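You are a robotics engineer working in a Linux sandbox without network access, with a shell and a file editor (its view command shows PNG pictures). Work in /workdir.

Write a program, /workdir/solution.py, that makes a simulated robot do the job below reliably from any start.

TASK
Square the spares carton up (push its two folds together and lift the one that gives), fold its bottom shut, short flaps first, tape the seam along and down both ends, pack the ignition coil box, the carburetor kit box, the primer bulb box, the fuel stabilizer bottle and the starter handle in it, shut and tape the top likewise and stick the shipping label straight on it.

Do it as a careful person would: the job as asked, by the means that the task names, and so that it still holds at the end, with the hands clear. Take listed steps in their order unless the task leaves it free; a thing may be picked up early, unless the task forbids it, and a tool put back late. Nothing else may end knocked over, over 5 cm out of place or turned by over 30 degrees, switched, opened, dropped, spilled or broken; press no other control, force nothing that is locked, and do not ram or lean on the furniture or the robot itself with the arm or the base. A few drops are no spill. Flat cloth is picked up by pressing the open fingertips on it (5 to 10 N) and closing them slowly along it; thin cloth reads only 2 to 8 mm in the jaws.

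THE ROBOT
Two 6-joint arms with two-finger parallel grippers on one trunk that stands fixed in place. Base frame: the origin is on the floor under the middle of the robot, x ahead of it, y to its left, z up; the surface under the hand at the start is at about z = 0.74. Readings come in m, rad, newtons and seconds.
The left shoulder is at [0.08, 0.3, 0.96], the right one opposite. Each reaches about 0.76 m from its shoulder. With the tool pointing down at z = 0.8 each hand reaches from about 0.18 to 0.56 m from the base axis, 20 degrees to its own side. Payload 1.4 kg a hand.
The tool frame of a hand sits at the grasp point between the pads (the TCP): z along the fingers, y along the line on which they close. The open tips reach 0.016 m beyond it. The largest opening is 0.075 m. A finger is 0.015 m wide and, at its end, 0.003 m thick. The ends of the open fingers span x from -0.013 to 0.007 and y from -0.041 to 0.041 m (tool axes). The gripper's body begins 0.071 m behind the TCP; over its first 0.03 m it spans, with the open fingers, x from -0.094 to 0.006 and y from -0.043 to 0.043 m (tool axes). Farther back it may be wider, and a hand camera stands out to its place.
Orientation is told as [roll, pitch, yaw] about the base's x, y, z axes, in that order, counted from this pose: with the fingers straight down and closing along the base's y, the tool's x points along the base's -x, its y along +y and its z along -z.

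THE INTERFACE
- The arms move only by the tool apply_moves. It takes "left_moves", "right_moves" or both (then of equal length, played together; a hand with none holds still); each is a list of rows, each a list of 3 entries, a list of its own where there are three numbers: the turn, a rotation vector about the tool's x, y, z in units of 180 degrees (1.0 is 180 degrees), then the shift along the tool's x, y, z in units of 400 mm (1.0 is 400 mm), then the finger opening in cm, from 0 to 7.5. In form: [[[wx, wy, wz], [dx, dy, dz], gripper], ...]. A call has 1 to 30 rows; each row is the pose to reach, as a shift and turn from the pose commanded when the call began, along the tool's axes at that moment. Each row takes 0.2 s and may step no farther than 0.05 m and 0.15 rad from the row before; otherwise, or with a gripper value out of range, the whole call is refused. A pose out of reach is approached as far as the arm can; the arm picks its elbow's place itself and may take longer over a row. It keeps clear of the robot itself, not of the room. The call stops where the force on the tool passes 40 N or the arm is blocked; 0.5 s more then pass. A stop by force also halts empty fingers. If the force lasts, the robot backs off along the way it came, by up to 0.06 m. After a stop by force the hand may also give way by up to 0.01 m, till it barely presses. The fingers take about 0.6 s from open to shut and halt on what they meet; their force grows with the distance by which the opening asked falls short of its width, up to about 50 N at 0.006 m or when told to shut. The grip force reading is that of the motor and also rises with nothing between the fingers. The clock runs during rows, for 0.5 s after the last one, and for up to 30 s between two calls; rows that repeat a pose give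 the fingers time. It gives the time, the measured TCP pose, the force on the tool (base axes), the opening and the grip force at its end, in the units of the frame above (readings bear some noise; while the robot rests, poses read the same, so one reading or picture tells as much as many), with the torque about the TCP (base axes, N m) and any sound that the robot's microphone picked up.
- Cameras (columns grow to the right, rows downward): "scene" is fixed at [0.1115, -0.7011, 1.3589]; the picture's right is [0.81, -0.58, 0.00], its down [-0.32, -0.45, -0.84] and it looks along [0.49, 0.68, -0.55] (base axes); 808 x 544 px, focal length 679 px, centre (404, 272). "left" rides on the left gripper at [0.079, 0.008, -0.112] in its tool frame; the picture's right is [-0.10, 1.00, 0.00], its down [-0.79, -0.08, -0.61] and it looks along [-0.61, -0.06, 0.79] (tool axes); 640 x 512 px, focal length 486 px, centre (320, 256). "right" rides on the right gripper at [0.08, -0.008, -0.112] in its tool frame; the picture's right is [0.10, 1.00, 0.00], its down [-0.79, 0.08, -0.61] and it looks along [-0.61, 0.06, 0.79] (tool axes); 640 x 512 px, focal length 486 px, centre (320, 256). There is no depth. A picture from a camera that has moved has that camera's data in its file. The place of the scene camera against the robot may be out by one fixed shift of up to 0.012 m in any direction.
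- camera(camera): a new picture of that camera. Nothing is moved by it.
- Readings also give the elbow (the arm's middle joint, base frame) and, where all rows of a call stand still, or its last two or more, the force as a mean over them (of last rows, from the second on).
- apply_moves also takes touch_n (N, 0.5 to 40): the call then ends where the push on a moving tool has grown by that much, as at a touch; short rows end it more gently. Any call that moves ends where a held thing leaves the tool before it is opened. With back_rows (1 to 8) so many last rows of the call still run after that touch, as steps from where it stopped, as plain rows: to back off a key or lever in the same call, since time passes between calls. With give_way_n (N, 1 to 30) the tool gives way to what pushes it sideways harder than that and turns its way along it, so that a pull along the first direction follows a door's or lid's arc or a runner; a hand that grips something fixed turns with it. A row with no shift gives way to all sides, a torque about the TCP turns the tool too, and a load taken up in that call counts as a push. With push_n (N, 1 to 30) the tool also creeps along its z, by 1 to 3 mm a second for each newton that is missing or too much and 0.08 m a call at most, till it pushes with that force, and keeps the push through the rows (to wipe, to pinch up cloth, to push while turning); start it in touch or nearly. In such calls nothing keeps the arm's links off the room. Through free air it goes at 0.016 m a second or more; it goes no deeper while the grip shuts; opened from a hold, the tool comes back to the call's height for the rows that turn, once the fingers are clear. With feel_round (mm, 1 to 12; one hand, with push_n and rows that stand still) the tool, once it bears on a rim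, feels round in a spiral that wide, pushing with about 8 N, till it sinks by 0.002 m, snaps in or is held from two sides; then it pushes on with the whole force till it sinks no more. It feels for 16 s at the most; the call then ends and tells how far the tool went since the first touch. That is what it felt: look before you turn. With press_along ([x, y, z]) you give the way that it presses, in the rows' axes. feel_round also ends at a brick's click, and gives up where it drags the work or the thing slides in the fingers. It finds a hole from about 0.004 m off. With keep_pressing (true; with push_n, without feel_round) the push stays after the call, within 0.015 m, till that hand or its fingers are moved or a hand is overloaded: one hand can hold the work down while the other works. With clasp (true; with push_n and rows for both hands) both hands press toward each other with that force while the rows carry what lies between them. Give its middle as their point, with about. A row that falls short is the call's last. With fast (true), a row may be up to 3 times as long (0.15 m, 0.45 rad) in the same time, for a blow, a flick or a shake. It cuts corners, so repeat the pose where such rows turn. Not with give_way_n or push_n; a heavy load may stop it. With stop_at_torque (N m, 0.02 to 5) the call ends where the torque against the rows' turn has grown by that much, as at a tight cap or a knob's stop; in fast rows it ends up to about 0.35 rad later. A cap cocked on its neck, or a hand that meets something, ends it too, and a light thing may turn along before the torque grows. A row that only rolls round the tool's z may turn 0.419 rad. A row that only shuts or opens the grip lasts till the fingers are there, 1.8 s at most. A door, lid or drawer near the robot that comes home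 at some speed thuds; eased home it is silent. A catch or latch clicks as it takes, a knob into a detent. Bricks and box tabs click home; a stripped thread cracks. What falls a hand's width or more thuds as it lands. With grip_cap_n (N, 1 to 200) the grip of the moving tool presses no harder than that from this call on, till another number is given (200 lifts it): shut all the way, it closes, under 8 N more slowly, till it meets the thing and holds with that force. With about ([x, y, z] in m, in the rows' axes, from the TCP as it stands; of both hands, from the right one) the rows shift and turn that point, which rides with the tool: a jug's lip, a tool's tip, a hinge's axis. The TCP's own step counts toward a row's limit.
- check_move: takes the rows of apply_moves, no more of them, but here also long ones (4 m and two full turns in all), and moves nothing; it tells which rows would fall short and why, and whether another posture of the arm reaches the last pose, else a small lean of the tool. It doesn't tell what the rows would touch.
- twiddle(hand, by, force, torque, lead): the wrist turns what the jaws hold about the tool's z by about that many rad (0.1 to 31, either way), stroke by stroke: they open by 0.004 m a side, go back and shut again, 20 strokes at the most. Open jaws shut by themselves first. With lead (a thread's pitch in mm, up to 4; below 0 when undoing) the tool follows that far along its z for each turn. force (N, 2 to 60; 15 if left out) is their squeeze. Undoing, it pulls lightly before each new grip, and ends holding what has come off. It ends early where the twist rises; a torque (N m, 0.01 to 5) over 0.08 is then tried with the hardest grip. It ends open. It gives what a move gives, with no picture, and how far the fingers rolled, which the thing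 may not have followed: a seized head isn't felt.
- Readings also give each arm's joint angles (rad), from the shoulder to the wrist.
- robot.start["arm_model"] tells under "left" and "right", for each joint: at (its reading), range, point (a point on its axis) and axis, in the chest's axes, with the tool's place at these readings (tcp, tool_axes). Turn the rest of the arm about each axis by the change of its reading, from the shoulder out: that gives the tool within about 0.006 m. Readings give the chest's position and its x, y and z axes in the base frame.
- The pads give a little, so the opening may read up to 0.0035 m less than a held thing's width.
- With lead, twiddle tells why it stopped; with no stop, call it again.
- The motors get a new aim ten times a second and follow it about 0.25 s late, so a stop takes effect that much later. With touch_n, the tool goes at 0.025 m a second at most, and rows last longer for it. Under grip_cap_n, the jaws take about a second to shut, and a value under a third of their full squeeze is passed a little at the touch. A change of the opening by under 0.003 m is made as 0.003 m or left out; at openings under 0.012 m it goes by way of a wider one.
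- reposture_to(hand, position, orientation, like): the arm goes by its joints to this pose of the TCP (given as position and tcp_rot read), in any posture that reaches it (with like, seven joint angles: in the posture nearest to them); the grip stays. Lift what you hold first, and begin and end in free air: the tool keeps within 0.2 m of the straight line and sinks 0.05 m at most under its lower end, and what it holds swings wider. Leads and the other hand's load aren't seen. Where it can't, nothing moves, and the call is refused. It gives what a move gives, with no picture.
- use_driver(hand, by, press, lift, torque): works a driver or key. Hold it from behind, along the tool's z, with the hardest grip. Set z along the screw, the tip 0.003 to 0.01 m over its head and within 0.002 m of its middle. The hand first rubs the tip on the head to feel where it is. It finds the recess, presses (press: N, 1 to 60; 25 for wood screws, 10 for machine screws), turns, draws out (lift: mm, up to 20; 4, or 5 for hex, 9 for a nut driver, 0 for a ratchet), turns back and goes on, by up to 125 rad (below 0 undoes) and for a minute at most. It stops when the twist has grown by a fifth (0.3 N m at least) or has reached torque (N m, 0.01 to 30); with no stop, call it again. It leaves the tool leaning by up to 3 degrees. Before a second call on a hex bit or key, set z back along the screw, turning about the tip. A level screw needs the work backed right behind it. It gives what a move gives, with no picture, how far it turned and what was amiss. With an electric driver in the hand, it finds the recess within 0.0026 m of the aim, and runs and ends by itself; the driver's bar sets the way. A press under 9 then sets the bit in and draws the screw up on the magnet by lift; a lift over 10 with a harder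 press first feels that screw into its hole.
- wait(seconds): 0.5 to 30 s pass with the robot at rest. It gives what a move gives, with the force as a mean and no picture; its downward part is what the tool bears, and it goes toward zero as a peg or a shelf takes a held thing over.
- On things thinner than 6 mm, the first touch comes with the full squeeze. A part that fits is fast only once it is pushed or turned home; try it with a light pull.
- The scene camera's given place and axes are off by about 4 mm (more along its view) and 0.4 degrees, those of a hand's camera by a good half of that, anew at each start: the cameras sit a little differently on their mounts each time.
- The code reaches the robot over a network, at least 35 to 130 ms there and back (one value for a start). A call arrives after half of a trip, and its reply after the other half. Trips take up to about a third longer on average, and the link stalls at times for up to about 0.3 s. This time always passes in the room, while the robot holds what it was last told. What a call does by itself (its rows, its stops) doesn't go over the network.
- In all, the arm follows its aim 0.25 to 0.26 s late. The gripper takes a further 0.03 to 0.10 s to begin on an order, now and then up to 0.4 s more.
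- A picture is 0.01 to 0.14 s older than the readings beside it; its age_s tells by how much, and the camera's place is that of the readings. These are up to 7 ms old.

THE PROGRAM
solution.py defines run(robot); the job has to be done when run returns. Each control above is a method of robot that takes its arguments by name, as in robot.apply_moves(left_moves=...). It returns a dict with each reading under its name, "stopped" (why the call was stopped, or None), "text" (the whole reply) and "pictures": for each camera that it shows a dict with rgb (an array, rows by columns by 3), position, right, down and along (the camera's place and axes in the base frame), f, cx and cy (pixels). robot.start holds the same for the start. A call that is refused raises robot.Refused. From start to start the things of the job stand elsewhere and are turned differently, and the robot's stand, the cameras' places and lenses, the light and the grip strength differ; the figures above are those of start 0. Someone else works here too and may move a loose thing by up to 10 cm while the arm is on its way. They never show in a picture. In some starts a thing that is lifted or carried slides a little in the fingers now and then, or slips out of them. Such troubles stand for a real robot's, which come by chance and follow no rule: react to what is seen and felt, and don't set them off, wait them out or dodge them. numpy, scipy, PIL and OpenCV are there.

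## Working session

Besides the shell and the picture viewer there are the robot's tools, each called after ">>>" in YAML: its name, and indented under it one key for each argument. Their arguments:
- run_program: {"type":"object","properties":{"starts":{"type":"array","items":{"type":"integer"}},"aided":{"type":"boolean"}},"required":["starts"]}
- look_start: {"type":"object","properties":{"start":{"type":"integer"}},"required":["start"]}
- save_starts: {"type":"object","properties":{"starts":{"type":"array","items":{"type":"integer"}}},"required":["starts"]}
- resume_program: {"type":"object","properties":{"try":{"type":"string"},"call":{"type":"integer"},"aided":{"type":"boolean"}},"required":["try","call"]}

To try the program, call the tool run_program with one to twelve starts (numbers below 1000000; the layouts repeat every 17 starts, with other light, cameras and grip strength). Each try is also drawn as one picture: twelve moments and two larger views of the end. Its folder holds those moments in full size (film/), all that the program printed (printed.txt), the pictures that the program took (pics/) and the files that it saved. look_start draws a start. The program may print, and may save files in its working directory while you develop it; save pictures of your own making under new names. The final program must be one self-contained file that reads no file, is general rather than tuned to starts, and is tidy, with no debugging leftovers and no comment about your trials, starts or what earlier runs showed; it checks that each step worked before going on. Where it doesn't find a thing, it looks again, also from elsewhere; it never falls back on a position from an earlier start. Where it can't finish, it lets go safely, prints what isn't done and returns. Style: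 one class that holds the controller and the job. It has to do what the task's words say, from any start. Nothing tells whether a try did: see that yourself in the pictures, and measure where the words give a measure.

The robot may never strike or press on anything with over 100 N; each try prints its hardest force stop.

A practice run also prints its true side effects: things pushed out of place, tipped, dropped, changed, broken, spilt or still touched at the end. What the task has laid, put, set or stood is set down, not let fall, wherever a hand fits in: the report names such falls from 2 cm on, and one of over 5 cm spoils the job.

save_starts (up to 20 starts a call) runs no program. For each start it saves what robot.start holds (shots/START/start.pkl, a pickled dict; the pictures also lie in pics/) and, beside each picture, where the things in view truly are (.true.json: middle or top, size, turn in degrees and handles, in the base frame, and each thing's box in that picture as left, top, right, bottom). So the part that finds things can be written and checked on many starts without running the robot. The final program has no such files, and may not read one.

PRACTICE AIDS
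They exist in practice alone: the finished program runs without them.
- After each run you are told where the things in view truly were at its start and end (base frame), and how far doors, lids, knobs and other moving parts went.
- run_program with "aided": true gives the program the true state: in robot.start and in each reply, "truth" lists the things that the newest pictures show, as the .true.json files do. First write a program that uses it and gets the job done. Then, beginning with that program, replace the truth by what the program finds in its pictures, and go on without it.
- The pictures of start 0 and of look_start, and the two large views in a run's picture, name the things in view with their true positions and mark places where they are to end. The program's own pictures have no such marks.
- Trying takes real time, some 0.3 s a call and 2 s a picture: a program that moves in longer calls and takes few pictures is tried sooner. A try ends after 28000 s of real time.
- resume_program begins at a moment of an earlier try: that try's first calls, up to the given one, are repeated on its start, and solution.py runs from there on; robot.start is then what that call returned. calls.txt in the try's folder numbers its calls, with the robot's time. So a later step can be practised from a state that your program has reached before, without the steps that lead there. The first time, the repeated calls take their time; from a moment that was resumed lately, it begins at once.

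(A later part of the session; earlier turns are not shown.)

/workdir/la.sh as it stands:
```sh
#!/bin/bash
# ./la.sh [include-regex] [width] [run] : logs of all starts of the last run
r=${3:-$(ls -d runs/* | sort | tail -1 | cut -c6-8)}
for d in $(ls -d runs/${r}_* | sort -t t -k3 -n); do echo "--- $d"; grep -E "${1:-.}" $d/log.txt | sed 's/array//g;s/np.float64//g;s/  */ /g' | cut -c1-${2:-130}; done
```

>>> run_program:
  starts: [3,0,5,8,9,13]
  aided: true

```text
start 3: the program ran to its end; ended at 680 s after 370 calls; force stops 0; side effects: none; picture: runs/072_start3/film.png
truly, at the start (base frame, m): spares carton middle [0.357, 0.124, 0.742], turned -76.0 degrees; ignition coil box middle [0.568, 0.298, 0.758], turned -24.0 degrees; spares carton inside top [0.316, 0.114, 0.818], turned -76.0 degrees; carburetor kit box middle [0.275, 0.443, 0.752], turned 23.0 degrees; primer bulb box middle [0.443, 0.494, 0.756], turned -74.0 degrees; fuel stabilizer bottle middle [0.397, 0.355, 0.753], turned -61.0 degrees; starter handle middle [0.289, 0.322, 0.75], turned -93.0 degrees; shipping label middle [0.549, -0.338, 0.815], turned -63.0 degrees; spares carton back bottom flap middle [0.308, -0.042, 0.751], turned to 0.0 degrees (shut 90.0, open 0.0); spares carton right bottom flap middle [0.319, -0.071, 0.744], turned to -0.0 degrees (shut 90.0, open 0.0); spares carton front bottom flap middle [0.273, 0.103, 0.742], turned to 0.0 degrees (shut 90.0, open 0.0); spares carton back wall middle [0.392, -0.022, 0.751], turned to 178.0 degrees (shut 90.0, open 0.0); spares carton left bottom flap middle [0.27, 0.134, 0.748], turned to 0.0 degrees (shut 90.0, open 0.0); spares carton right wall middle [0.399, -0.052, 0.744], turned to 2.0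 degrees (shut 90.0, open 0.0); spares carton left wall middle [0.35, 0.153, 0.748], turned to 2.0 degrees (shut 90.0, open 0.0); spares carton back top flap middle [0.476, -0.002, 0.751], turned to 0.0 degrees (shut 90.0, open 0.0)
truly, at the end (base frame, m): spares carton middle [0.369, 0.298, 0.769], turned -92.0 degrees; ignition coil box middle [0.568, 0.298, 0.758], turned -24.0 degrees; spares carton inside top [0.326, 0.28, 0.843], turned -92.0 degrees; primer bulb box middle [0.443, 0.494, 0.756], turned -74.0 degrees; shipping label middle [0.549, -0.338, 0.815], turned -63.0 degrees; spares carton left bottom flap middle [0.287, 0.331, 0.82], turned to 0.1 degrees (shut 90.0, open 0.0); spares carton left wall middle [0.37, 0.327, 0.82], turned to 30.4 degrees (shut 90.0, open 0.0); spares carton front bottom flap middle [0.282, 0.302, 0.77], turned to 0.8 degrees (shut 90.0, open 0.0); spares carton left top flap middle [0.452, 0.324, 0.82], turned to 0.0 degrees (shut 90.0, open 0.0); red tape gun middle [0.403, -0.347, 0.769], turned 92.0 degrees; spares carton front top flap middle [0.455, 0.294, 0.77], turned to 1.0 degrees (shut 90.0, open 0.0); spares carton back bottom flap middle [0.276, 0.156, 0.812], turned to 0.1 degrees (shut 90.0, open 0.0); spares carton back wall middle [0.362, 0.153, 0.812], turned to 149.6 degrees (shut 90.0, open 0.0); spares carton back top flap middle [0.449, 0.149, 0.812], turned to 0.1 degrees (shut 90.0, open 0.0); label feeder middle [0.572, -0.326, 0.777], turned -63.0 degrees; spares carton right bottom flap middle [0.279, 0.127, 0.761], turned to -0.0 degrees (shut 90.0, open 0.0)
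truly, parts that move: spares carton back bottom flap turns from 90 (shut) to 0 (open) degrees: 0 at the start, 0 to 0.1 on the way, 0.1 at the end; spares carton right bottom flap turns from 90 (shut) to 0 (open) degrees: -0 at the start, -0 to -0 on the way, -0 at the end; spares carton front bottom flap turns from 90 (shut) to 0 (open) degrees: 0 at the start, 0 to 1.7 on the way, 0.8 at the end; spares carton back wall turns from 90 (shut) to 0 (open) degrees: 178 at the start, 86.8 to 178 on the way, 149.6 at the end; spares carton left bottom flap turns from 90 (shut) to 0 (open) degrees: 0 at the start, 0 to 0.1 on the way, 0.1 at the end; spares carton right wall turns from 90 (shut) to 0 (open) degrees: 2 at the start, 2 to 93.2 on the way, 30.4 at the end; spares carton left wall turns from 90 (shut) to 0 (open) degrees: 2 at the start, 2 to 93.2 on the way, 30.4 at the end; spares carton back top flap turns from 90 (shut) to 0 (open) degrees: 0 at the start, 0 to 0.1 on the way, 0.1 at the end

start 0: the program ran to its end; ended at 689 s after 433 calls; force stops 0; side effects: none; picture: runs/072_start0/film.png
truly, at the start (base frame, m): spares carton middle [0.35, 0.035, 0.742], turned 2.0 degrees; ignition coil box middle [0.581, 0.357, 0.758], turned 4.0 degrees; spares carton inside top [0.352, -0.007, 0.818], turned 2.0 degrees; carburetor kit box middle [0.346, 0.229, 0.752], turned 122.0 degrees; primer bulb box middle [0.476, 0.297, 0.756], turned -134.0 degrees; fuel stabilizer bottle middle [0.307, 0.458, 0.753], turned 176.0 degrees; starter handle middle [0.248, 0.343, 0.75], turned -90.0 degrees; shipping label middle [0.534, -0.339, 0.815], turned -63.0 degrees; spares carton left wall middle [0.32, 0.034, 0.748], turned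 to 2.0 degrees (shut 90.0, open 0.0); spares carton left bottom flap middle [0.323, -0.048, 0.748], turned to 0.0 degrees (shut 90.0, open 0.0); spares carton front bottom flap middle [0.353, -0.051, 0.742], turned to 0.0 degrees (shut 90.0, open 0.0); spares carton left top flap middle [0.317, 0.117, 0.748], turned to 0.0 degrees (shut 90.0, open 0.0); spares carton front top flap middle [0.347, 0.122, 0.742], turned to 0.0 degrees (shut 90.0, open 0.0); spares carton back wall middle [0.5, 0.041, 0.751], turned to 178.0 degrees (shut 90.0, open 0.0); spares carton back bottom flap middle [0.503, -0.045, 0.751], turned to 0.0 degrees (shut 90.0, open 0.0); spares carton back top flap middle [0.497, 0.127, 0.751], turned to 0.0 degrees (shut 90.0, open 0.0)
truly, at the end (base frame, m): spares carton middle [0.336, 0.314, 0.742], turned -88.0 degrees; carburetor kit box middle [0.443, 0.473, 0.752], turned -156.0 degrees; primer bulb box middle [0.483, 0.419, 0.756], turned 130.0 degrees; fuel stabilizer bottle middle [0.326, 0.526, 0.753], turned 174.0 degrees; starter handle middle [0.233, 0.457, 0.75], turned -88.0 degrees; shipping label middle [0.534, -0.339, 0.815], turned -63.0 degrees; spares carton left bottom flap middle [0.252, 0.365, 0.799], turned to 0.6 degrees (shut 90.0, open 0.0); spares carton left wall middle [0.335, 0.368, 0.799], turned to 45.9 degrees (shut 90.0, open 0.0); spares carton left top flap middle [0.417, 0.37, 0.798], turned to 1.4 degrees (shut 90.0, open 0.0); spares carton back bottom flap middle [0.253, 0.207, 0.853], turned to 0.0 degrees (shut 90.0, open 0.0); spares carton back wall middle [0.34, 0.209, 0.853], turned to 134.1 degrees (shut 90.0, open 0.0); red tape gun middle [0.359, -0.298, 0.769], turned 86.0 degrees; spares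 carton front bottom flap middle [0.25, 0.311, 0.742], turned to 0.0 degrees (shut 90.0, open 0.0); spares carton back top flap middle [0.426, 0.212, 0.853], turned to 0.0 degrees (shut 90.0, open 0.0); spares carton front top flap middle [0.423, 0.316, 0.742], turned to 0.0 degrees (shut 90.0, open 0.0); spares carton right bottom flap middle [0.259, 0.153, 0.796], turned to -0.0 degrees (shut 90.0, open 0.0)
truly, parts that move: spares carton left wall turns from 90 (shut) to 0 (open) degrees: 2 at the start, 2 to 96.4 on the way, 45.9 at the end; spares carton left bottom flap turns from 90 (shut) to 0 (open) degrees: 0 at the start, 0 to 0.6 on the way, 0.6 at the end; spares carton front bottom flap turns from 90 (shut) to 0 (open) degrees: 0 at the start, 0 to 0 on the way, 0 at the end; spares carton left top flap turns from 90 (shut) to 0 (open) degrees: 0 at the start, 0 to 4.4 on the way, 1.4 at the end; spares carton front top flap turns from 90 (shut) to 0 (open) degrees: 0 at the start, 0 to 0 on the way, 0 at the end; spares carton back wall turns from 90 (shut) to 0 (open) degrees: 178 at the start, 83.6 to 178 on the way, 134.1 at the end; spares carton back bottom flap turns from 90 (shut) to 0 (open) degrees: 0 at the start, 0 to 0 on the way, 0 at the end; spares carton back top flap turns from 90 (shut) to 0 (open) degrees: 0 at the start, 0 to 0 on the way, 0 at the end

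start 5: the program ran to its end; ended at 1274 s after 807 calls; force stops 0; side effects: none; picture: runs/072_start5/film.png
truly, at the start (base frame, m): spares carton middle [0.417, 0.001, 0.742], turned -97.0 degrees; ignition coil box middle [0.59, 0.006, 0.758], turned 93.0 degrees; spares carton inside top [0.375, 0.007, 0.818], turned -97.0 degrees; carburetor kit box middle [0.467, 0.41, 0.752], turned 36.0 degrees; primer bulb box middle [0.552, 0.189, 0.756], turned -59.0 degrees; fuel stabilizer bottle middle [0.445, 0.216, 0.753], turned -170.0 degrees; starter handle middle [0.311, 0.275, 0.75], turned 52.0 degrees; shipping label middle [0.534, -0.302, 0.815], turned -93.0 degrees; red tape gun middle [0.347, -0.401, 0.769], turned 79.0 degrees; spares carton left bottom flap middle [0.339, 0.042, 0.748], turned to 0.0 degrees (shut 90.0, open 0.0); label feeder middle [0.56, -0.303, 0.777], turned -93.0 degrees; spares carton left wall middle [0.421, 0.031, 0.748], turned to 2.0 degrees (shut 90.0, open 0.0); spares carton front bottom flap middle [0.332, 0.013, 0.742], turned to 0.0 degrees (shut 90.0, open 0.0); spares carton right wall middle [0.394, -0.177, 0.744], turned to 2.0 degrees (shut 90.0, open 0.0); spares carton left top flap middle [0.503, 0.021, 0.748], turned to 0.0 degrees (shut 90.0, open 0.0); spares carton right top flap middle [0.476, -0.188, 0.744], turned to -0.0 degrees (shut 90.0, open 0.0)
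truly, at the end (base frame, m): spares carton middle [0.339, 0.047, 0.79], turned 58.0 degrees; shipping label middle [0.378, 0.033, 0.84], turned -31.0 degrees; red tape gun middle [0.347, -0.406, 0.769], turned 78.0 degrees; label feeder middle [0.56, -0.303, 0.777], turned -93.0 degrees
truly, parts that move: spares carton left bottom flap turns from 90 (shut) to 0 (open) degrees: 0 at the start, 0 to 147.3 on the way, 89.7 at the end; spares carton left wall turns from 90 (shut) to 0 (open) degrees: 2 at the start, 2 to 135 on the way, 89.1 at the end; spares carton front bottom flap turns from 90 (shut) to 0 (open) degrees: 0 at the start, 0 to 90.4 on the way, 90 at the end; spares carton right wall turns from 90 (shut) to 0 (open) degrees: 2 at the start, 2 to 135 on the way, 89.1 at the end; spares carton left top flap turns from 90 (shut) to 0 (open) degrees: 0 at the start, -78 to 139.8 on the way, 90 at the end; spares carton right top flap turns from 90 (shut) to 0 (open) degrees: -0 at the start, -78.6 to 144.7 on the way, 89.9 at the end; spares carton right bottom flap turns from 90 (shut) to 0 (open) degrees: -0 at the start, -0 to 150.6 on the way, 89.7 at the end; spares carton back wall turns from 90 (shut) to 0 (open) degrees: 178 at the start, 45 to 178 on the way, 90.9 at the end

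start 8: the program ran to its end; ended at 526 s after 328 calls; force stops 0; side effects: none; picture: runs/072_start8/film.png
truly, at the start (base frame, m): spares carton middle [0.469, -0.048, 0.742], turned -111.0 degrees; ignition coil box middle [0.662, 0.144, 0.758], turned 93.0 degrees; spares carton inside top [0.43, -0.033, 0.818], turned -111.0 degrees; carburetor kit box middle [0.543, 0.235, 0.752], turned 86.0 degrees; primer bulb box middle [0.407, 0.41, 0.756], turned -54.0 degrees; fuel stabilizer bottle middle [0.487, 0.134, 0.753], turned 164.0 degrees; starter handle middle [0.415, 0.257, 0.75], turned -47.0 degrees; shipping label middle [0.525, -0.432, 0.815], turned -67.0 degrees; spares carton left bottom flap middle [0.403, 0.01, 0.748], turned to 0.0 degrees (shut 90.0, open 0.0); spares carton back bottom flap middle [0.335, -0.157, 0.751], turned to 0.0 degrees (shut 90.0, open 0.0); spares carton front bottom flap middle [0.388, -0.017, 0.742], turned to 0.0 degrees (shut 90.0, open 0.0); spares carton right bottom flap middle [0.328, -0.187, 0.744], turned to -0.0 degrees (shut 90.0, open 0.0); spares carton left wall middle [0.48, -0.02, 0.748], turned to 2.0 degrees (shut 90.0, open 0.0); spares carton back wall middle [0.416, -0.188, 0.751], turned to 178.0 degrees (shut 90.0, open 0.0); spares carton right wall middle [0.405, -0.216, 0.744], turned to 2.0 degrees (shut 90.0, open 0.0); spares carton left top flap middle [0.557, -0.049, 0.748], turned to 0.0 degrees (shut 90.0, open 0.0)
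truly, at the end (base frame, m): spares carton middle [0.394, 0.271, 0.742], turned -95.0 degrees; ignition coil box middle [0.625, 0.398, 0.758], turned 83.0 degrees; carburetor kit box middle [0.545, 0.235, 0.752], turned 86.0 degrees; primer bulb box middle [0.406, 0.436, 0.756], turned -40.0 degrees; fuel stabilizer bottle middle [0.49, 0.392, 0.753], turned 174.0 degrees; starter handle middle [0.33, 0.424, 0.75], turned -95.0 degrees; shipping label middle [0.525, -0.432, 0.815], turned -67.0 degrees; spares carton left bottom flap middle [0.317, 0.332, 0.799], turned to 0.2 degrees (shut 90.0, open 0.0); red tape gun middle [0.386, -0.465, 0.769], turned 88.0 degrees; spares carton left wall middle [0.399, 0.325, 0.799], turned to 45.9 degrees (shut 90.0, open 0.0); spares carton back bottom flap middle [0.3, 0.174, 0.853], turned to 0.0 degrees (shut 90.0, open 0.0); spares carton front bottom flap middle [0.308, 0.278, 0.742], turned to 0.9 degrees (shut 90.0, open 0.0); spares carton left top flap middle [0.481, 0.317, 0.798], turned to 1.4 degrees (shut 90.0, open 0.0); spares carton back wall middle [0.386, 0.167, 0.853], turned to 134.1 degrees (shut 90.0, open 0.0); label feeder middle [0.549, -0.422, 0.777], turned -67.0 degrees; spares carton back top flap middle [0.472, 0.16, 0.853], turned to 0.0 degrees (shut 90.0, open 0.0)
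truly, parts that move: spares carton left bottom flap turns from 90 (shut) to 0 (open) degrees: 0 at the start, 0 to 0.2 on the way, 0.2 at the end; spares carton back bottom flap turns from 90 (shut) to 0 (open) degrees: 0 at the start, 0 to 0 on the way, 0 at the end; spares carton front bottom flap turns from 90 (shut) to 0 (open) degrees: 0 at the start, 0 to 2 on the way, 0.9 at the end; spares carton right bottom flap turns from 90 (shut) to 0 (open) degrees: -0 at the start, -0 to -0 on the way, -0 at the end; spares carton left wall turns from 90 (shut) to 0 (open) degrees: 2 at the start, 2 to 96.9 on the way, 45.9 at the end; spares carton back wall turns from 90 (shut) to 0 (open) degrees: 178 at the start, 83.1 to 178 on the way, 134.1 at the end; spares carton right wall turns from 90 (shut) to 0 (open) degrees: 2 at the start, 2 to 96.9 on the way, 45.9 at the end; spares carton left top flap turns from 90 (shut) to 0 (open) degrees: 0 at the start, 0 to 4.8 on the way, 1.4 at the end

start 9: the program ran to its end; ended at 1407 s after 802 calls; force stops 2, the hardest at 40 N; side effects: none; picture: runs/072_start9/film.png
truly, at the start (base frame, m): spares carton middle [0.494, 0.106, 0.742], turned -120.0 degrees; ignition coil box middle [0.692, 0.196, 0.758], turned -58.0 degrees; spares carton inside top [0.457, 0.127, 0.818], turned -120.0 degrees; carburetor kit box middle [0.557, 0.508, 0.752], turned 56.0 degrees; primer bulb box middle [0.731, 0.374, 0.756], turned -136.0 degrees; fuel stabilizer bottle middle [0.702, 0.518, 0.753], turned 102.0 degrees; starter handle middle [0.552, 0.4, 0.75], turned -60.0 degrees; shipping label middle [0.657, -0.282, 0.815], turned -77.0 degrees; spares carton back bottom flap middle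 [0.344, 0.019, 0.751], turned to 0.0 degrees (shut 90.0, open 0.0); spares carton right bottom flap middle [0.332, -0.009, 0.744], turned to -0.0 degrees (shut 90.0, open 0.0); spares carton back wall middle [0.418, -0.024, 0.751], turned to 178.0 degrees (shut 90.0, open 0.0); spares carton front bottom flap middle [0.419, 0.149, 0.742], turned to 0.0 degrees (shut 90.0, open 0.0); spares carton back top flap middle [0.493, -0.067, 0.751], turned to 0.0 degrees (shut 90.0, open 0.0); spares carton left bottom flap middle [0.437, 0.173, 0.748], turned to 0.0 degrees (shut 90.0, open 0.0); spares carton left wall middle [0.509, 0.132, 0.748], turned to 2.0 degrees (shut 90.0, open 0.0); spares carton front top flap middle [0.568, 0.062, 0.742], turned to 0.0 degrees (shut 90.0, open 0.0)
truly, at the end (base frame, m): spares carton middle [0.471, 0.0, 0.79], turned -89.0 degrees; ignition coil box middle [0.692, 0.196, 0.758], turned -58.0 degrees; carburetor kit box middle [0.419, -0.051, 0.759], turned -92.0 degrees; primer bulb box middle [0.731, 0.374, 0.756], turned -136.0 degrees; fuel stabilizer bottle middle [0.704, 0.518, 0.753], turned 102.0 degrees; starter handle middle [0.552, 0.4, 0.75], turned -60.0 degrees; shipping label middle [0.657, -0.282, 0.815], turned -77.0 degrees; red tape gun middle [0.499, -0.373, 0.769], turned 92.0 degrees; spares carton left top flap middle [0.391, 0.129, 0.863], turned to -41.8 degrees (shut 90.0, open 0.0); spares carton right top flap middle [0.397, -0.136, 0.862], turned to -42.8 degrees (shut 90.0, open 0.0); spares carton left wall middle [0.392, 0.104, 0.79], turned to 88.4 degrees (shut 90.0, open 0.0)
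truly, parts that move: spares carton back bottom flap turns from 90 (shut) to 0 (open) degrees: 0 at the start, -4.9 to 90.4 on the way, 90.3 at the end; spares carton right bottom flap turns from 90 (shut) to 0 (open) degrees: -0 at the start, -0 to 148.1 on the way, 89.9 at the end; spares carton back wall turns from 90 (shut) to 0 (open) degrees: 178 at the start, 45 to 178 on the way, 91.6 at the end; spares carton front bottom flap turns from 90 (shut) to 0 (open) degrees: 0 at the start, -5.2 to 90.4 on the way, 90.3 at the end; spares carton back top flap turns from 90 (shut) to 0 (open) degrees: 0 at the start, 0 to 1.1 on the way, 0.7 at the end; spares carton left bottom flap turns from 90 (shut) to 0 (open) degrees: 0 at the start, 0 to 150.5 on the way, 90 at the end; spares carton left wall turns from 90 (shut) to 0 (open) degrees: 2 at the start, 2 to 135 on the way, 88.4 at the end; spares carton front top flap turns from 90 (shut) to 0 (open) degrees: 0 at the start, 0 to 4.5 on the way, 0.9 at the end

start 13: the program ran to its end; ended at 1239 s after 759 calls; force stops 0; side effects: spares primer is still touched; picture: runs/072_start13/film.png
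truly, at the start (base frame, m): ignition coil box middle [0.455, 0.232, 0.758], turned -61.0 degrees; spares carton inside top [0.242, 0.103, 0.818], turned -81.0 degrees; carburetor kit box middle [0.508, 0.401, 0.752], turned -146.0 degrees; primer bulb box middle [0.656, 0.314, 0.756], turned 81.0 degrees; fuel stabilizer bottle middle [0.545, -0.01, 0.753], turned -105.0 degrees; starter handle middle [0.375, 0.38, 0.75], turned -85.0 degrees; shipping label middle [0.466, -0.296, 0.815], turned -100.0 degrees; red tape gun middle [0.287, -0.431, 0.769], turned 88.0 degrees; label feeder middle [0.491, -0.3, 0.777], turned -100.0 degrees; spares carton right bottom flap middle [0.232, -0.081, 0.744], turned to -0.0 degrees (shut 90.0, open 0.0); spares carton right wall middle [0.313, -0.067, 0.744], turned to 2.0 degrees (shut 90.0, open 0.0); spares carton back bottom flap middle [0.223, -0.052, 0.751], turned to 0.0 degrees (shut 90.0, open 0.0); spares carton back wall middle [0.308, -0.038, 0.751], turned to 178.0 degrees (shut 90.0, open 0.0); spares carton right top flap middle [0.395, -0.054, 0.744], turned to -0.0 degrees (shut 90.0, open 0.0); spares carton back top flap middle [0.394, -0.023, 0.751], turned to 0.0 degrees (shut 90.0, open 0.0)
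truly, at the end (base frame, m): spares carton middle [0.474, 0.001, 0.79], turned -90.0 degrees; primer bulb box middle [0.277, 0.456, 1.04], turned -143.0 degrees; starter handle middle [0.375, 0.38, 0.75], turned -85.0 degrees; shipping label middle [0.466, -0.296, 0.815], turned -100.0 degrees; red tape gun middle [0.286, -0.433, 0.769], turned 87.0 degrees; label feeder middle [0.491, -0.3, 0.777], turned -100.0 degrees; spares carton left top flap middle [0.396, 0.133, 0.862], turned to -43.4 degrees (shut 90.0, open 0.0); spares carton right top flap middle [0.398, -0.131, 0.863], turned to -40.1 degrees (shut 90.0, open 0.0); spares carton left wall middle [0.396, 0.107, 0.79], turned to 89.9 degrees (shut 90.0, open 0.0); spares carton right wall middle [0.398, -0.107, 0.79], turned to 89.9 degrees (shut 90.0, open 0.0)
truly, parts that move: spares carton right bottom flap turns from 90 (shut) to 0 (open) degrees: -0 at the start, -0 to 152.2 on the way, 90 at the end; spares carton right wall turns from 90 (shut) to 0 (open) degrees: 2 at the start, 2 to 135 on the way, 89.9 at the end; spares carton back bottom flap turns from 90 (shut) to 0 (open) degrees: 0 at the start, 0 to 90.5 on the way, 90.3 at the end; spares carton back wall turns from 90 (shut) to 0 (open) degrees: 178 at the start, 45 to 178 on the way, 90.1 at the end; spares carton right top flap turns from 90 (shut) to 0 (open) degrees: -0 at the start, -71.5 to 0.2 on the way, -40.1 at the end; spares carton back top flap turns from 90 (shut) to 0 (open) degrees: 0 at the start, -0.3 to 1.1 on the way, 0.4 at the end; spares carton left wall turns from 90 (shut) to 0 (open) degrees: 2 at the start, 2 to 135 on the way, 89.9 at the end; spares carton left top flap turns from 90 (shut) to 0 (open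) degrees: 0 at the start, -76.5 to 3.4 on the way, -43.4 at the end
```

```bash
cd /workdir; ./la.sh "MARK|Trouble|  at |STOP|Not done|Error" 150 | sed 's/ < attempt:[0-9]*//' | awk '{ if ($0==p) next; p=$0; print}' | cut -c1-150
```

```text
--- runs/072_start0
MARK finding the things call 76 t 168.6 cpu 29
Trouble: the work place couldn't be cleared
 at arrange:1465 < square_up:1551 #292
Trouble: the right hand can't reach where it has to go
 at move:804 < square:1537 < square_up:1552 #353
Trouble: the right hand can't reach where it has to go
 at move:804 < square:1537 < square_up:1552 #378
Trouble: the right hand can't reach where it has to go
 at move:804 < square:1537 < square_up:1552 #404
Trouble: the right hand can't reach where it has to go
 at move:804 < lift:1511 < <genexpr>:1531 < square:1531 < square_up:1552 #427
Not done: squaring the carton up, folding the bottom's short flaps, folding the bottom's long flaps, taping the bottom, standing the carton upright, p
--- runs/072_start3
MARK finding the things call 76 t 170.0 cpu 29
Trouble: the carton doesn't open
 at square_up:1554 #195
Trouble: the carton isn't seen as it should be
 at see_carton:1205 < square_up:1553 #305
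Trouble: the carton isn't seen as it should be
 at see_carton:1205 #324
Trouble: the carton isn't seen as it should be
 at see_carton:1205 #345
Trouble: the carton isn't seen as it should be
 at see_carton:1205 #364
Not done: squaring the carton up, folding the bottom's short flaps, folding the bottom's long flaps, taping the bottom, standing the carton upright, p
--- runs/072_start5
MARK finding the things call 74 t 158.4 cpu 29
MARK squaring the carton up call 228 t 383.4 cpu 43
MARK folding the bottom's short flaps call 279 t 462.8 cpu 50
MARK folding the bottom's long flaps call 313 t 520.0 cpu 53
MARK taping the bottom call 373 t 620.8 cpu 55
MARK standing the carton upright call 433 t 727.5 cpu 62
MARK packing the carburetor kit box call 469 t 771.0 cpu 63
MARK packing the fuel stabilizer bottle call 502 t 813.1 cpu 64
MARK packing the ignition coil box call 537 t 857.5 cpu 66
MARK packing the primer bulb box call 570 t 896.5 cpu 67
MARK packing the starter handle call 607 t 939.1 cpu 68
MARK folding the top's short flaps call 648 t 995.5 cpu 72
MARK folding the top's long flaps call 697 t 1066.7 cpu 77
MARK taping the top call 758 t 1168.4 cpu 80
MARK labelling the carton call 804 t 1268.2 cpu 82
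--- runs/072_start8
MARK finding the things call 75 t 161.4 cpu 28
Trouble: the right hand can't reach where it has to go
 at move:804 < square:1537 < square_up:1552 #199
Trouble: the right hand can't reach where it has to go
 at move:804 < square:1537 < square_up:1552 #225
Trouble: the right hand can't reach where it has to go
 at move:804 < square:1537 < square_up:1552 #251
Trouble: the right hand can't reach where it has to go
 at move:804 < square:1537 < square_up:1552 #277
Trouble: the right hand can't reach where it has to go
 at move:804 < square:1537 < square_up:1552 #322
Not done: squaring the carton up, folding the bottom's short flaps, folding the bottom's long flaps, taping the bottom, standing the carton upright, p
--- runs/072_start9
MARK finding the things call 78 t 185.3 cpu 28
MARK squaring the carton up call 161 t 313.0 cpu 36
MARK folding the bottom's short flaps call 225 t 408.6 cpu 43
MARK folding the bottom's long flaps call 261 t 461.6 cpu 47
MARK taping the bottom call 331 t 576.2 cpu 49
MARK standing the carton upright call 392 t 682.9 cpu 55
MARK packing the carburetor kit box call 430 t 729.1 cpu 57
Trouble: the fuel stabilizer bottle can't be put into the carton
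 at pack:1890 #511
 STOP 528 ['stopped in row 3 (left hand): the force on the tool passed its limit at 40 N (the readings are from after the stop); the commanded pose is
Trouble: stopped in row 3 (left hand): the force on the tool passed its limit at 40 N (the readings are from after the stop); the commanded pose is no
 at move:807 < drag:1415 < bring:1441 < pack:1889 #528
Trouble: the fuel stabilizer bottle can't be put into the carton
 at pack:1890 #622
 STOP 700 ['stopped in row 3 (left hand): the force on the tool passed its limit at 40 N (the readings are from after the stop); the commanded pose is
Trouble: stopped in row 3 (left hand): the force on the tool passed its limit at 40 N (the readings are from after the stop); the commanded pose is no
 at move:807 < drag:1415 < bring:1441 < pack:1889 #700
Trouble: the fuel stabilizer bottle can't be put into the carton
 at pack:1890 #796
Not done: packing the fuel stabilizer bottle, packing the ignition coil box, packing the primer bulb box, packing the starter handle, folding the top'
--- runs/072_start13
MARK finding the things call 78 t 186.9 cpu 29
Trouble: the work place couldn't be cleared
 at arrange:1465 < square_up:1551 #278
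Trouble: the carton has been moved
 at check_carton:1219 < reach:978 < square:1517 < square_up:1552 #308
MARK squaring the carton up call 368 t 630.0 cpu 60
MARK folding the bottom's short flaps call 420 t 715.4 cpu 66
MARK folding the bottom's long flaps call 455 t 770.6 cpu 69
MARK taping the bottom call 517 t 879.0 cpu 71
MARK standing the carton upright call 579 t 988.7 cpu 78
MARK packing the carburetor kit box call 612 t 1031.1 cpu 79
MARK packing the fuel stabilizer bottle call 647 t 1077.1 cpu 80
MARK packing the ignition coil box call 677 t 1118.8 cpu 81
Trouble: the left hand can't reach where it has to go
 at move:804 < take:1263 < transfer:1323 < bring:1437 < pack:1889 #699
Trouble: the left hand can't reach where it has to go
 at move:804 < nudge:823 < take:1275 < transfer:1323 < bring:1437 #731
Trouble: the left hand found no free way
 at travel:967 < put:1281 < let_go:1989 #734
Trouble: the left hand found no free way
 at travel:967 < put:1281 < let_go:1989 #737
Trouble: the left hand found no free way
 at travel:967 < put:1281 < let_go:1989 #740
Trouble: the left hand found no free way
 at travel:967 < put:1281 < let_go:1989 #743
Trouble: the left hand found no free way
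 at travel:967 < put:1281 < let_go:1989 #746
Trouble: the left hand found no free way
 at travel:967 < put:1281 < let_go:1989 #749
Trouble: the left hand found no free way
 at travel:967 < put:1281 < let_go:1989 #752
Trouble: the left hand found no free way
 at travel:967 < put:1281 < let_go:1989 #755
Not done: packing the primer bulb box, packing the starter handle, folding the top's short flaps, folding the top's long flaps, taping the top, labell
```

```bash
cd /workdir; for s in 3 8; do echo == $s; sed -n '/MARK finding/,$p' runs/072_start$s/log.txt | grep -vE "^  #|move plan" | sed 's/  */ /g' | cut -c1-140 | head -62; done
```

```text
== 3
MARK finding the things call 76 t 170.0 cpu 29
 drag plan carton [0. 0. 0.] [0. 0. 0.] 0.78
 astray []
 lift 2: r 0.1447 skew 5 [-3.5 14.1 -2.6] [-4.3 -1.8 1.4]
 lift 10: r 0.1450 skew 14 [-3.4 13.9 -2.9] [-3.8 -1.7 1.3]
 lift 25: r 0.1473 skew 30 [-4. 12.8 -7. ] [-4.1 -2.4 1.3]
 lift 45: r 0.1501 skew 48 [-3.3 9. -8.1] [-4.2 -2.6 1.5]
 lift 70: r 0.1542 skew 70 [-3.3 6. -9.4] [-4.1 -2.3 1.4]
 lift 95: r 0.1588 skew 94 [-3. 3.4 -9.9] [-3.4 -1.1 1.1]
== over #99 at [0.354 0.172 0.79 ] x -89.6 z [ 1. 0.01 -0. ] skew 33 bot [0 0 0 0] top [? 0 0 ?]
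 find carton #106 -3 4 -11 mm 2.6 deg sk 26/33 0.64 180 | -3 -26 30 mm 3.1 deg sk 91/33 0.27 244
 find carton #111 -10 -12 -2 mm -0.3 deg sk 35/33 0.49 92 | 28 13 -10 mm -49.7 deg sk 28/33 0.15 182
 find carton #124 -2 7 -13 mm 3.3 deg sk 25/32 0.60 214 | -2 7 -13 mm 3.3 deg sk 25/32 0.60 213
 find fuel st #124 -9 9 mm -179.6 deg 0.57 74 | -1 -10 mm -0.4 deg 0.53 73
 find carton #129 -9 -12 -2 mm 1.4 deg sk 34/32 0.43 92 | -11 8 -16 mm 1.9 deg sk 22/32 0.30 102
 find carton #142 -2 -3 -15 mm -0.4 deg sk 24/32 0.61 187 | -2 -3 -15 mm -0.4 deg sk 24/32 0.61 187
 find carton #147 39 -3 -19 mm -1.8 deg sk 20/32 0.40 94 | 21 5 -12 mm 17.8 deg sk 26/32 0.30 92
 find carton #160 -3 -3 -16 mm -0.6 deg sk 21/29 0.60 187 | -3 -3 -16 mm -0.6 deg sk 21/29 0.60 187
 find fuel st #160 1 -9 mm 4.8 deg 0.30 71 | -4 -9 mm -8.7 deg 0.29 72
 find carton #165 50 -4 -22 mm -1.3 deg sk 16/29 0.40 89 | 30 6 -15 mm 14.9 deg sk 22/29 0.26 99
 find carton #178 -2 -2 -18 mm -0.4 deg sk 21/30 0.64 195 | -2 -2 -18 mm -0.4 deg sk 21/30 0.64 195
 find fuel st #178 142 -31 mm -152.4 deg 0.20 11 | -29 64 mm 178.1 deg 0.14 49
 find carton #183 47 -4 -24 mm -1.8 deg sk 16/30 0.31 93 | 51 19 -22 mm -15.0 deg sk 18/30 0.25 96
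 find carton #195 -3 -2 -19 mm -0.5 deg sk 20/30 0.62 181 | -3 -2 -19 mm -0.5 deg sk 20/30 0.62 180
 find fuel st #195 142 -27 mm -159.7 deg 0.27 15 | -117 160 mm 123.0 deg 0.17 28
 find carbure #195 -3 6 mm -0.4 deg 0.60 27 | -4 6 mm -5.7 deg 0.60 27
Trouble: the carton doesn't open
 at square_up:1554 < attempt:1999 #195
== trouble #196 at [0.361 0.189 0.789] x -92.3 z [ 1. -0.04 0. ] skew 30 bot [0 0 0 0] top [? ? 0 0]
 find carton #203 -1 -2 -20 mm -0.2 deg sk 20/30 0.63 189
 find fuel st #203 -21 71 mm 160.8 deg 0.16 55 | -86 237 mm -38.9 deg 0.07 44
 find carton #208 53 -5 -24 mm -0.7 deg sk 16/30 0.35 85 | 46 -3 -24 mm 0.3 deg sk 17/30 0.30 91
 find carton #221 -3 -2 -20 mm -0.4 deg sk 20/31 0.60 191 | -3 -2 -20 mm -0.4 deg sk 20/31 0.60 191
 find fuel st #221 145 -42 mm -133.8 deg 0.37 20 | -42 69 mm 179.9 deg 0.04 48
 find carton #226 -4 -22 -9 mm -1.5 deg sk 30/31 0.30 91 | -9 -3 -22 mm -2.3 deg sk 18/31 0.25 103
 find carton #239 -2 -2 -22 mm -0.5 deg sk 19/31 0.62 184 | -2 -2 -22 mm -0.5 deg sk 19/31 0.61 184
 find fuel st #239 -78 240 mm -38.9 deg 0.09 44 | -68 256 mm 132.8 deg 0.09 45
 find carton #244 -7 -22 -10 mm -2.1 deg sk 29/31 0.26 93 | -9 -3 -24 mm -2.2 deg sk 18/31 0.25 102
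 find carton #257 -2 -1 -24 mm -0.4 deg sk 18/31 0.56 198 | -2 -1 -24 mm -0.4 deg sk 18/31 0.56 198
 find fuel st #257 -102 243 mm -158.6 deg 0.09 43 | -30 42 mm -177.6 deg 0.00 76
 find carton #262 -13 -31 -6 mm -16.1 deg sk 33/31 0.32 103 | -6 -21 -11 mm -1.5 deg sk 29/31 0.29 89
 find carton #275 -2 -1 -26 mm -0.7 deg sk 17/31 0.57 218 | -2 -1 -26 mm -0.7 deg sk 17/31 0.57 218
 find fuel st #275 -71 236 mm 70.0 deg 0.14 42 | -117 240 mm 10.4 deg 0.11 47
 find carton #280 -5 -20 -14 mm -1.2 deg sk 27/31 0.29 91 | 46 -8 -27 mm -18.0 deg sk 16/31 0.19 104
 find carton #293 4 80 -13 mm -2.0 deg sk 27/30 0.36 212 | 4 80 -13 mm -2.0 deg sk 27/30 0.36 211
 find carton #299 10 76 -12 mm -4.9 deg sk 28/30 0.41 372 | 10 76 -12 mm -4.9 deg sk 28/30 0.40 373
 find carton #305 4 77 -11 mm -1.8 deg sk 29/30 0.40 625 | 4 77 -11 mm -1.8 deg sk 29/30 0.40 627
Trouble: the carton isn't seen as it should be
 at see_carton:1205 < square_up:1553 < attempt:1999 #305
== trouble #306 at [0.365 0.226 0.791] x -92.4 z [ 1. -0.04 -0. ] skew 30 bot [0 0 0 0] top [? ? 0 0]
 find carton #313 2 58 -7 mm -1.6 deg sk 32/30 0.40 243 | 3 72 -10 mm -1.7 deg sk 30/30 0.40 245
 find carton #319 -7 -2 -27 mm -0.1 deg sk 15/30 0.37 382 | -7 -2 -27 mm -0.1 deg sk 15/30 0.36 382
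 find carton #324 -7 -2 -27 mm -0.1 deg sk 15/30 0.39 562 | -7 -2 -27 mm -0.1 deg sk 15/30 0.39 562
Trouble: the carton isn't seen as it should be
 at see_carton:1205 < attempt:1998 #324
== trouble #325 at [0.365 0.226 0.791] x -92.4 z [ 1. -0.04 -0. ] skew 30 bot [0 0 0 0] top [? 0 0 0]
 find carton #332 -6 -3 -27 mm -0.3 deg sk 15/30 0.46 182 | -6 -3 -27 mm -0.4 deg sk 15/30 0.46 180
 find carton #340 5 82 -9 mm -1.6 deg sk 31/30 0.39 359 | 8 -4 -28 mm -1.7 deg sk 15/30 0.37 399
 find carton #345 -7 -3 -27 mm -0.3 deg sk 15/30 0.40 575 | -7 -3 -27 mm -0.3 deg sk 15/30 0.40 576
Trouble: the carton isn't seen as it should be
 at see_carton:1205 < attempt:1998 #345
== trouble #346 at [0.365 0.225 0.791] x -92.5 z [ 1. -0.04 0. ] skew 30 bot [0 0 0 0] top [1 ? 0 0]
== 8
MARK finding the things call 75 t 161.4 cpu 28
 drag plan carton [-0.0177 0.0631 22.5822] [-0.0479 0.1394 25.9516] 0.57
 astray ['fuel stabilizer bottle', 'ignition coil box', 'starter handle']
 approach starter -3 -2 mm -0.8 deg -> -3 -4 mm -0.2 deg 0.94 53
 grip starter 0.0265 12.2
 held starter #89 [0.0026 0.0003 0.4126] 0.82 11
 held starter #91 [0.0016 0.0004 0.6934] 0.82 11
 drag plan carton [-0.0177 0.0631 22.5822] [-0.0479 0.1394 25.9516] 0.57
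 astray ['fuel stabilizer bottle', 'ignition coil box']
 approach fuel st -4 -1 mm -0.4 deg -> -6 -1 mm 0.1 deg 0.94 108
 grip fuel st 0.0437 17.8
 held fuel st #110 [ 0.0037 0.0007 -1.6568] 0.75 84
 held fuel st #112 [ 0.0042 0.0013 -2.3196] 0.8 83
 drag plan carton [-0.0177 0.0631 22.5822] [-0.0479 0.1394 25.9516] 0.17
 astray ['ignition coil box']
 drag plan ignitio [-0.0211 0.1265 0. ] [-0.0421 0.2531 0. ] 1.94
 drag ignitio left 0 -40 0 0.9
 approach ignitio -8 0 mm 0.3 deg -> -14 -4 mm -0.8 deg 0.67 45
 find ignitio #136 -9 0 mm 0.5 deg 0.93 59
 drag plan carton [-0.0177 0.0631 22.5822] [-0.0479 0.1394 25.9516] 0.17
 astray []
 drag carton right 330.0 0.0 0.0 1.3
 find carton #151 -5 13 0 mm 3.6 deg sk 2/2 0.97 279
 drag plan carton [0. 0. 0.] [0. 0. 0.] -0.27
 astray []
 lift 2: r 0.1506 skew 3 [-0.5 15.5 -2. ] [-3.1 0.2 2.6]
 lift 10: r 0.1508 skew 11 [-0.6 15.1 -2.5] [-3.5 0.2 1.9]
 lift 25: r 0.1516 skew 26 [-1.4 13.9 -5.8] [-3.5 0.1 1.9]
 lift 45: r 0.1525 skew 47 [-1.2 10.2 -8.9] [-2.3 -0.2 2.5]
 lift 70: r 0.1549 skew 71 [ -2. 5.9 -10.2] [-2. -0.1 2. ]
 lift 95: r 0.1563 skew 94 [ -1.6 2.7 -10.1] [-2. -0.7 2.3]
== over #174 at [0.387 0.076 0.783] x -93.3 z [ 1. -0.06 -0. ] skew 31 bot [1 ? 0 0] top [? ? 0 0]
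 find carton #181 -5 4 0 mm 1.7 deg sk 31/30 0.96 262 | -5 4 0 mm 1.7 deg sk 31/30 0.96 259
 lift 30: r 0.1506 skew 30 [ 0.5 14.2 -6.9] [-1.5 0.6 3. ]
 lift 45: r 0.1500 skew 46 [ 0.6 10.7 -8.6] [-0.7 0.7 3.1]
 lift 70: r 0.1506 skew 73 [-0.6 3.7 -9.3] [-1.7 0.4 2.1]
 lift 95: r 0.1509 skew 94 [-1.3 1.3 -9.2] [-0.1 1. 2.1]
Trouble: the right hand can't reach where it has to go
 at move:804 < square:1537 < square_up:1552 < attempt:1999 #199
== trouble #200 at [0.39 0.151 0.818] x -93.9 z [ 1. -0.07 0. ] skew 96 bot [1 0 0 0] top [0 0 0 ?]
 find carton #207 -3 -2 -0 mm -0.1 deg sk 45/45 0.98 271 | -3 -2 -0 mm -0.1 deg sk 45/45 0.98 271
 lift 44: r 0.1511 skew 45 [ 1.1 10. -8.4] [-3.4 0.2 2.4]
 lift 44: r 0.1511 skew 45 [ 1.1 10. -8.4] [-3.4 0.2 2.4]
 lift 70: r 0.1508 skew 74 [ 0.4 2.9 -8.7] [-2.6 0.3 2.2]
 lift 95: r 0.1509 skew 95 [ 0.1 1.7 -8.9] [-2.8 -0.7 2.1]
Trouble: the right hand can't reach where it has to go
 at move:804 < square:1537 < square_up:1552 < attempt:1999 #225
== trouble #226 at [0.392 0.175 0.818] x -93.8 z [ 1. -0.07 0. ] skew 96 bot [1 0 0 ?] top [0 0 0 ?]
 find carton #233 -4 2 0 mm 1.1 deg sk 47/46 0.96 274 | -4 2 0 mm 1.2 deg sk 47/46 0.95 273
 lift 46: r 0.1505 skew 47 [ 0.2 9.3 -8. ] [1. 0.9 3.4]
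 lift 70: r 0.1503 skew 73 [-0.3 3.1 -9. ] [1.1 0.3 2.8]
 lift 95: r 0.1500 skew 94 [-0.4 1. -9. ] [0.8 1.2 2.5]
Trouble: the right hand can't reach where it has to go
 at move:804 < square:1537 < square_up:1552 < attempt:1999 #251
== trouble #252 at [0.392 0.211 0.818] x -92.0 z [ 1. -0.04 0. ] skew 96 bot [1 0 0 ?] top [0 0 0 ?]
 find carton #259 -3 1 0 mm 0.6 deg sk 46/46 0.97 257 | -3 -6 -12 mm 2.1 deg sk 34/46 0.44 246
 find fuel st #259 -5 -0 mm -0.5 deg 0.96 47
 lift 46: r 0.1506 skew 46 [ 0.7 9.5 -8.1] [0.5 0.2 3.1]
 lift 70: r 0.1499 skew 74 [-0.2 2.9 -8.6] [0.7 0.1 2.8]
 lift 95: r 0.1505 skew 95 [ 0. 1.3 -8.9] [ 0.7 -0.8 2.4]
Trouble: the right hand can't reach where it has to go
 at move:804 < square:1537 < square_up:1552 < attempt:1999 #277
```

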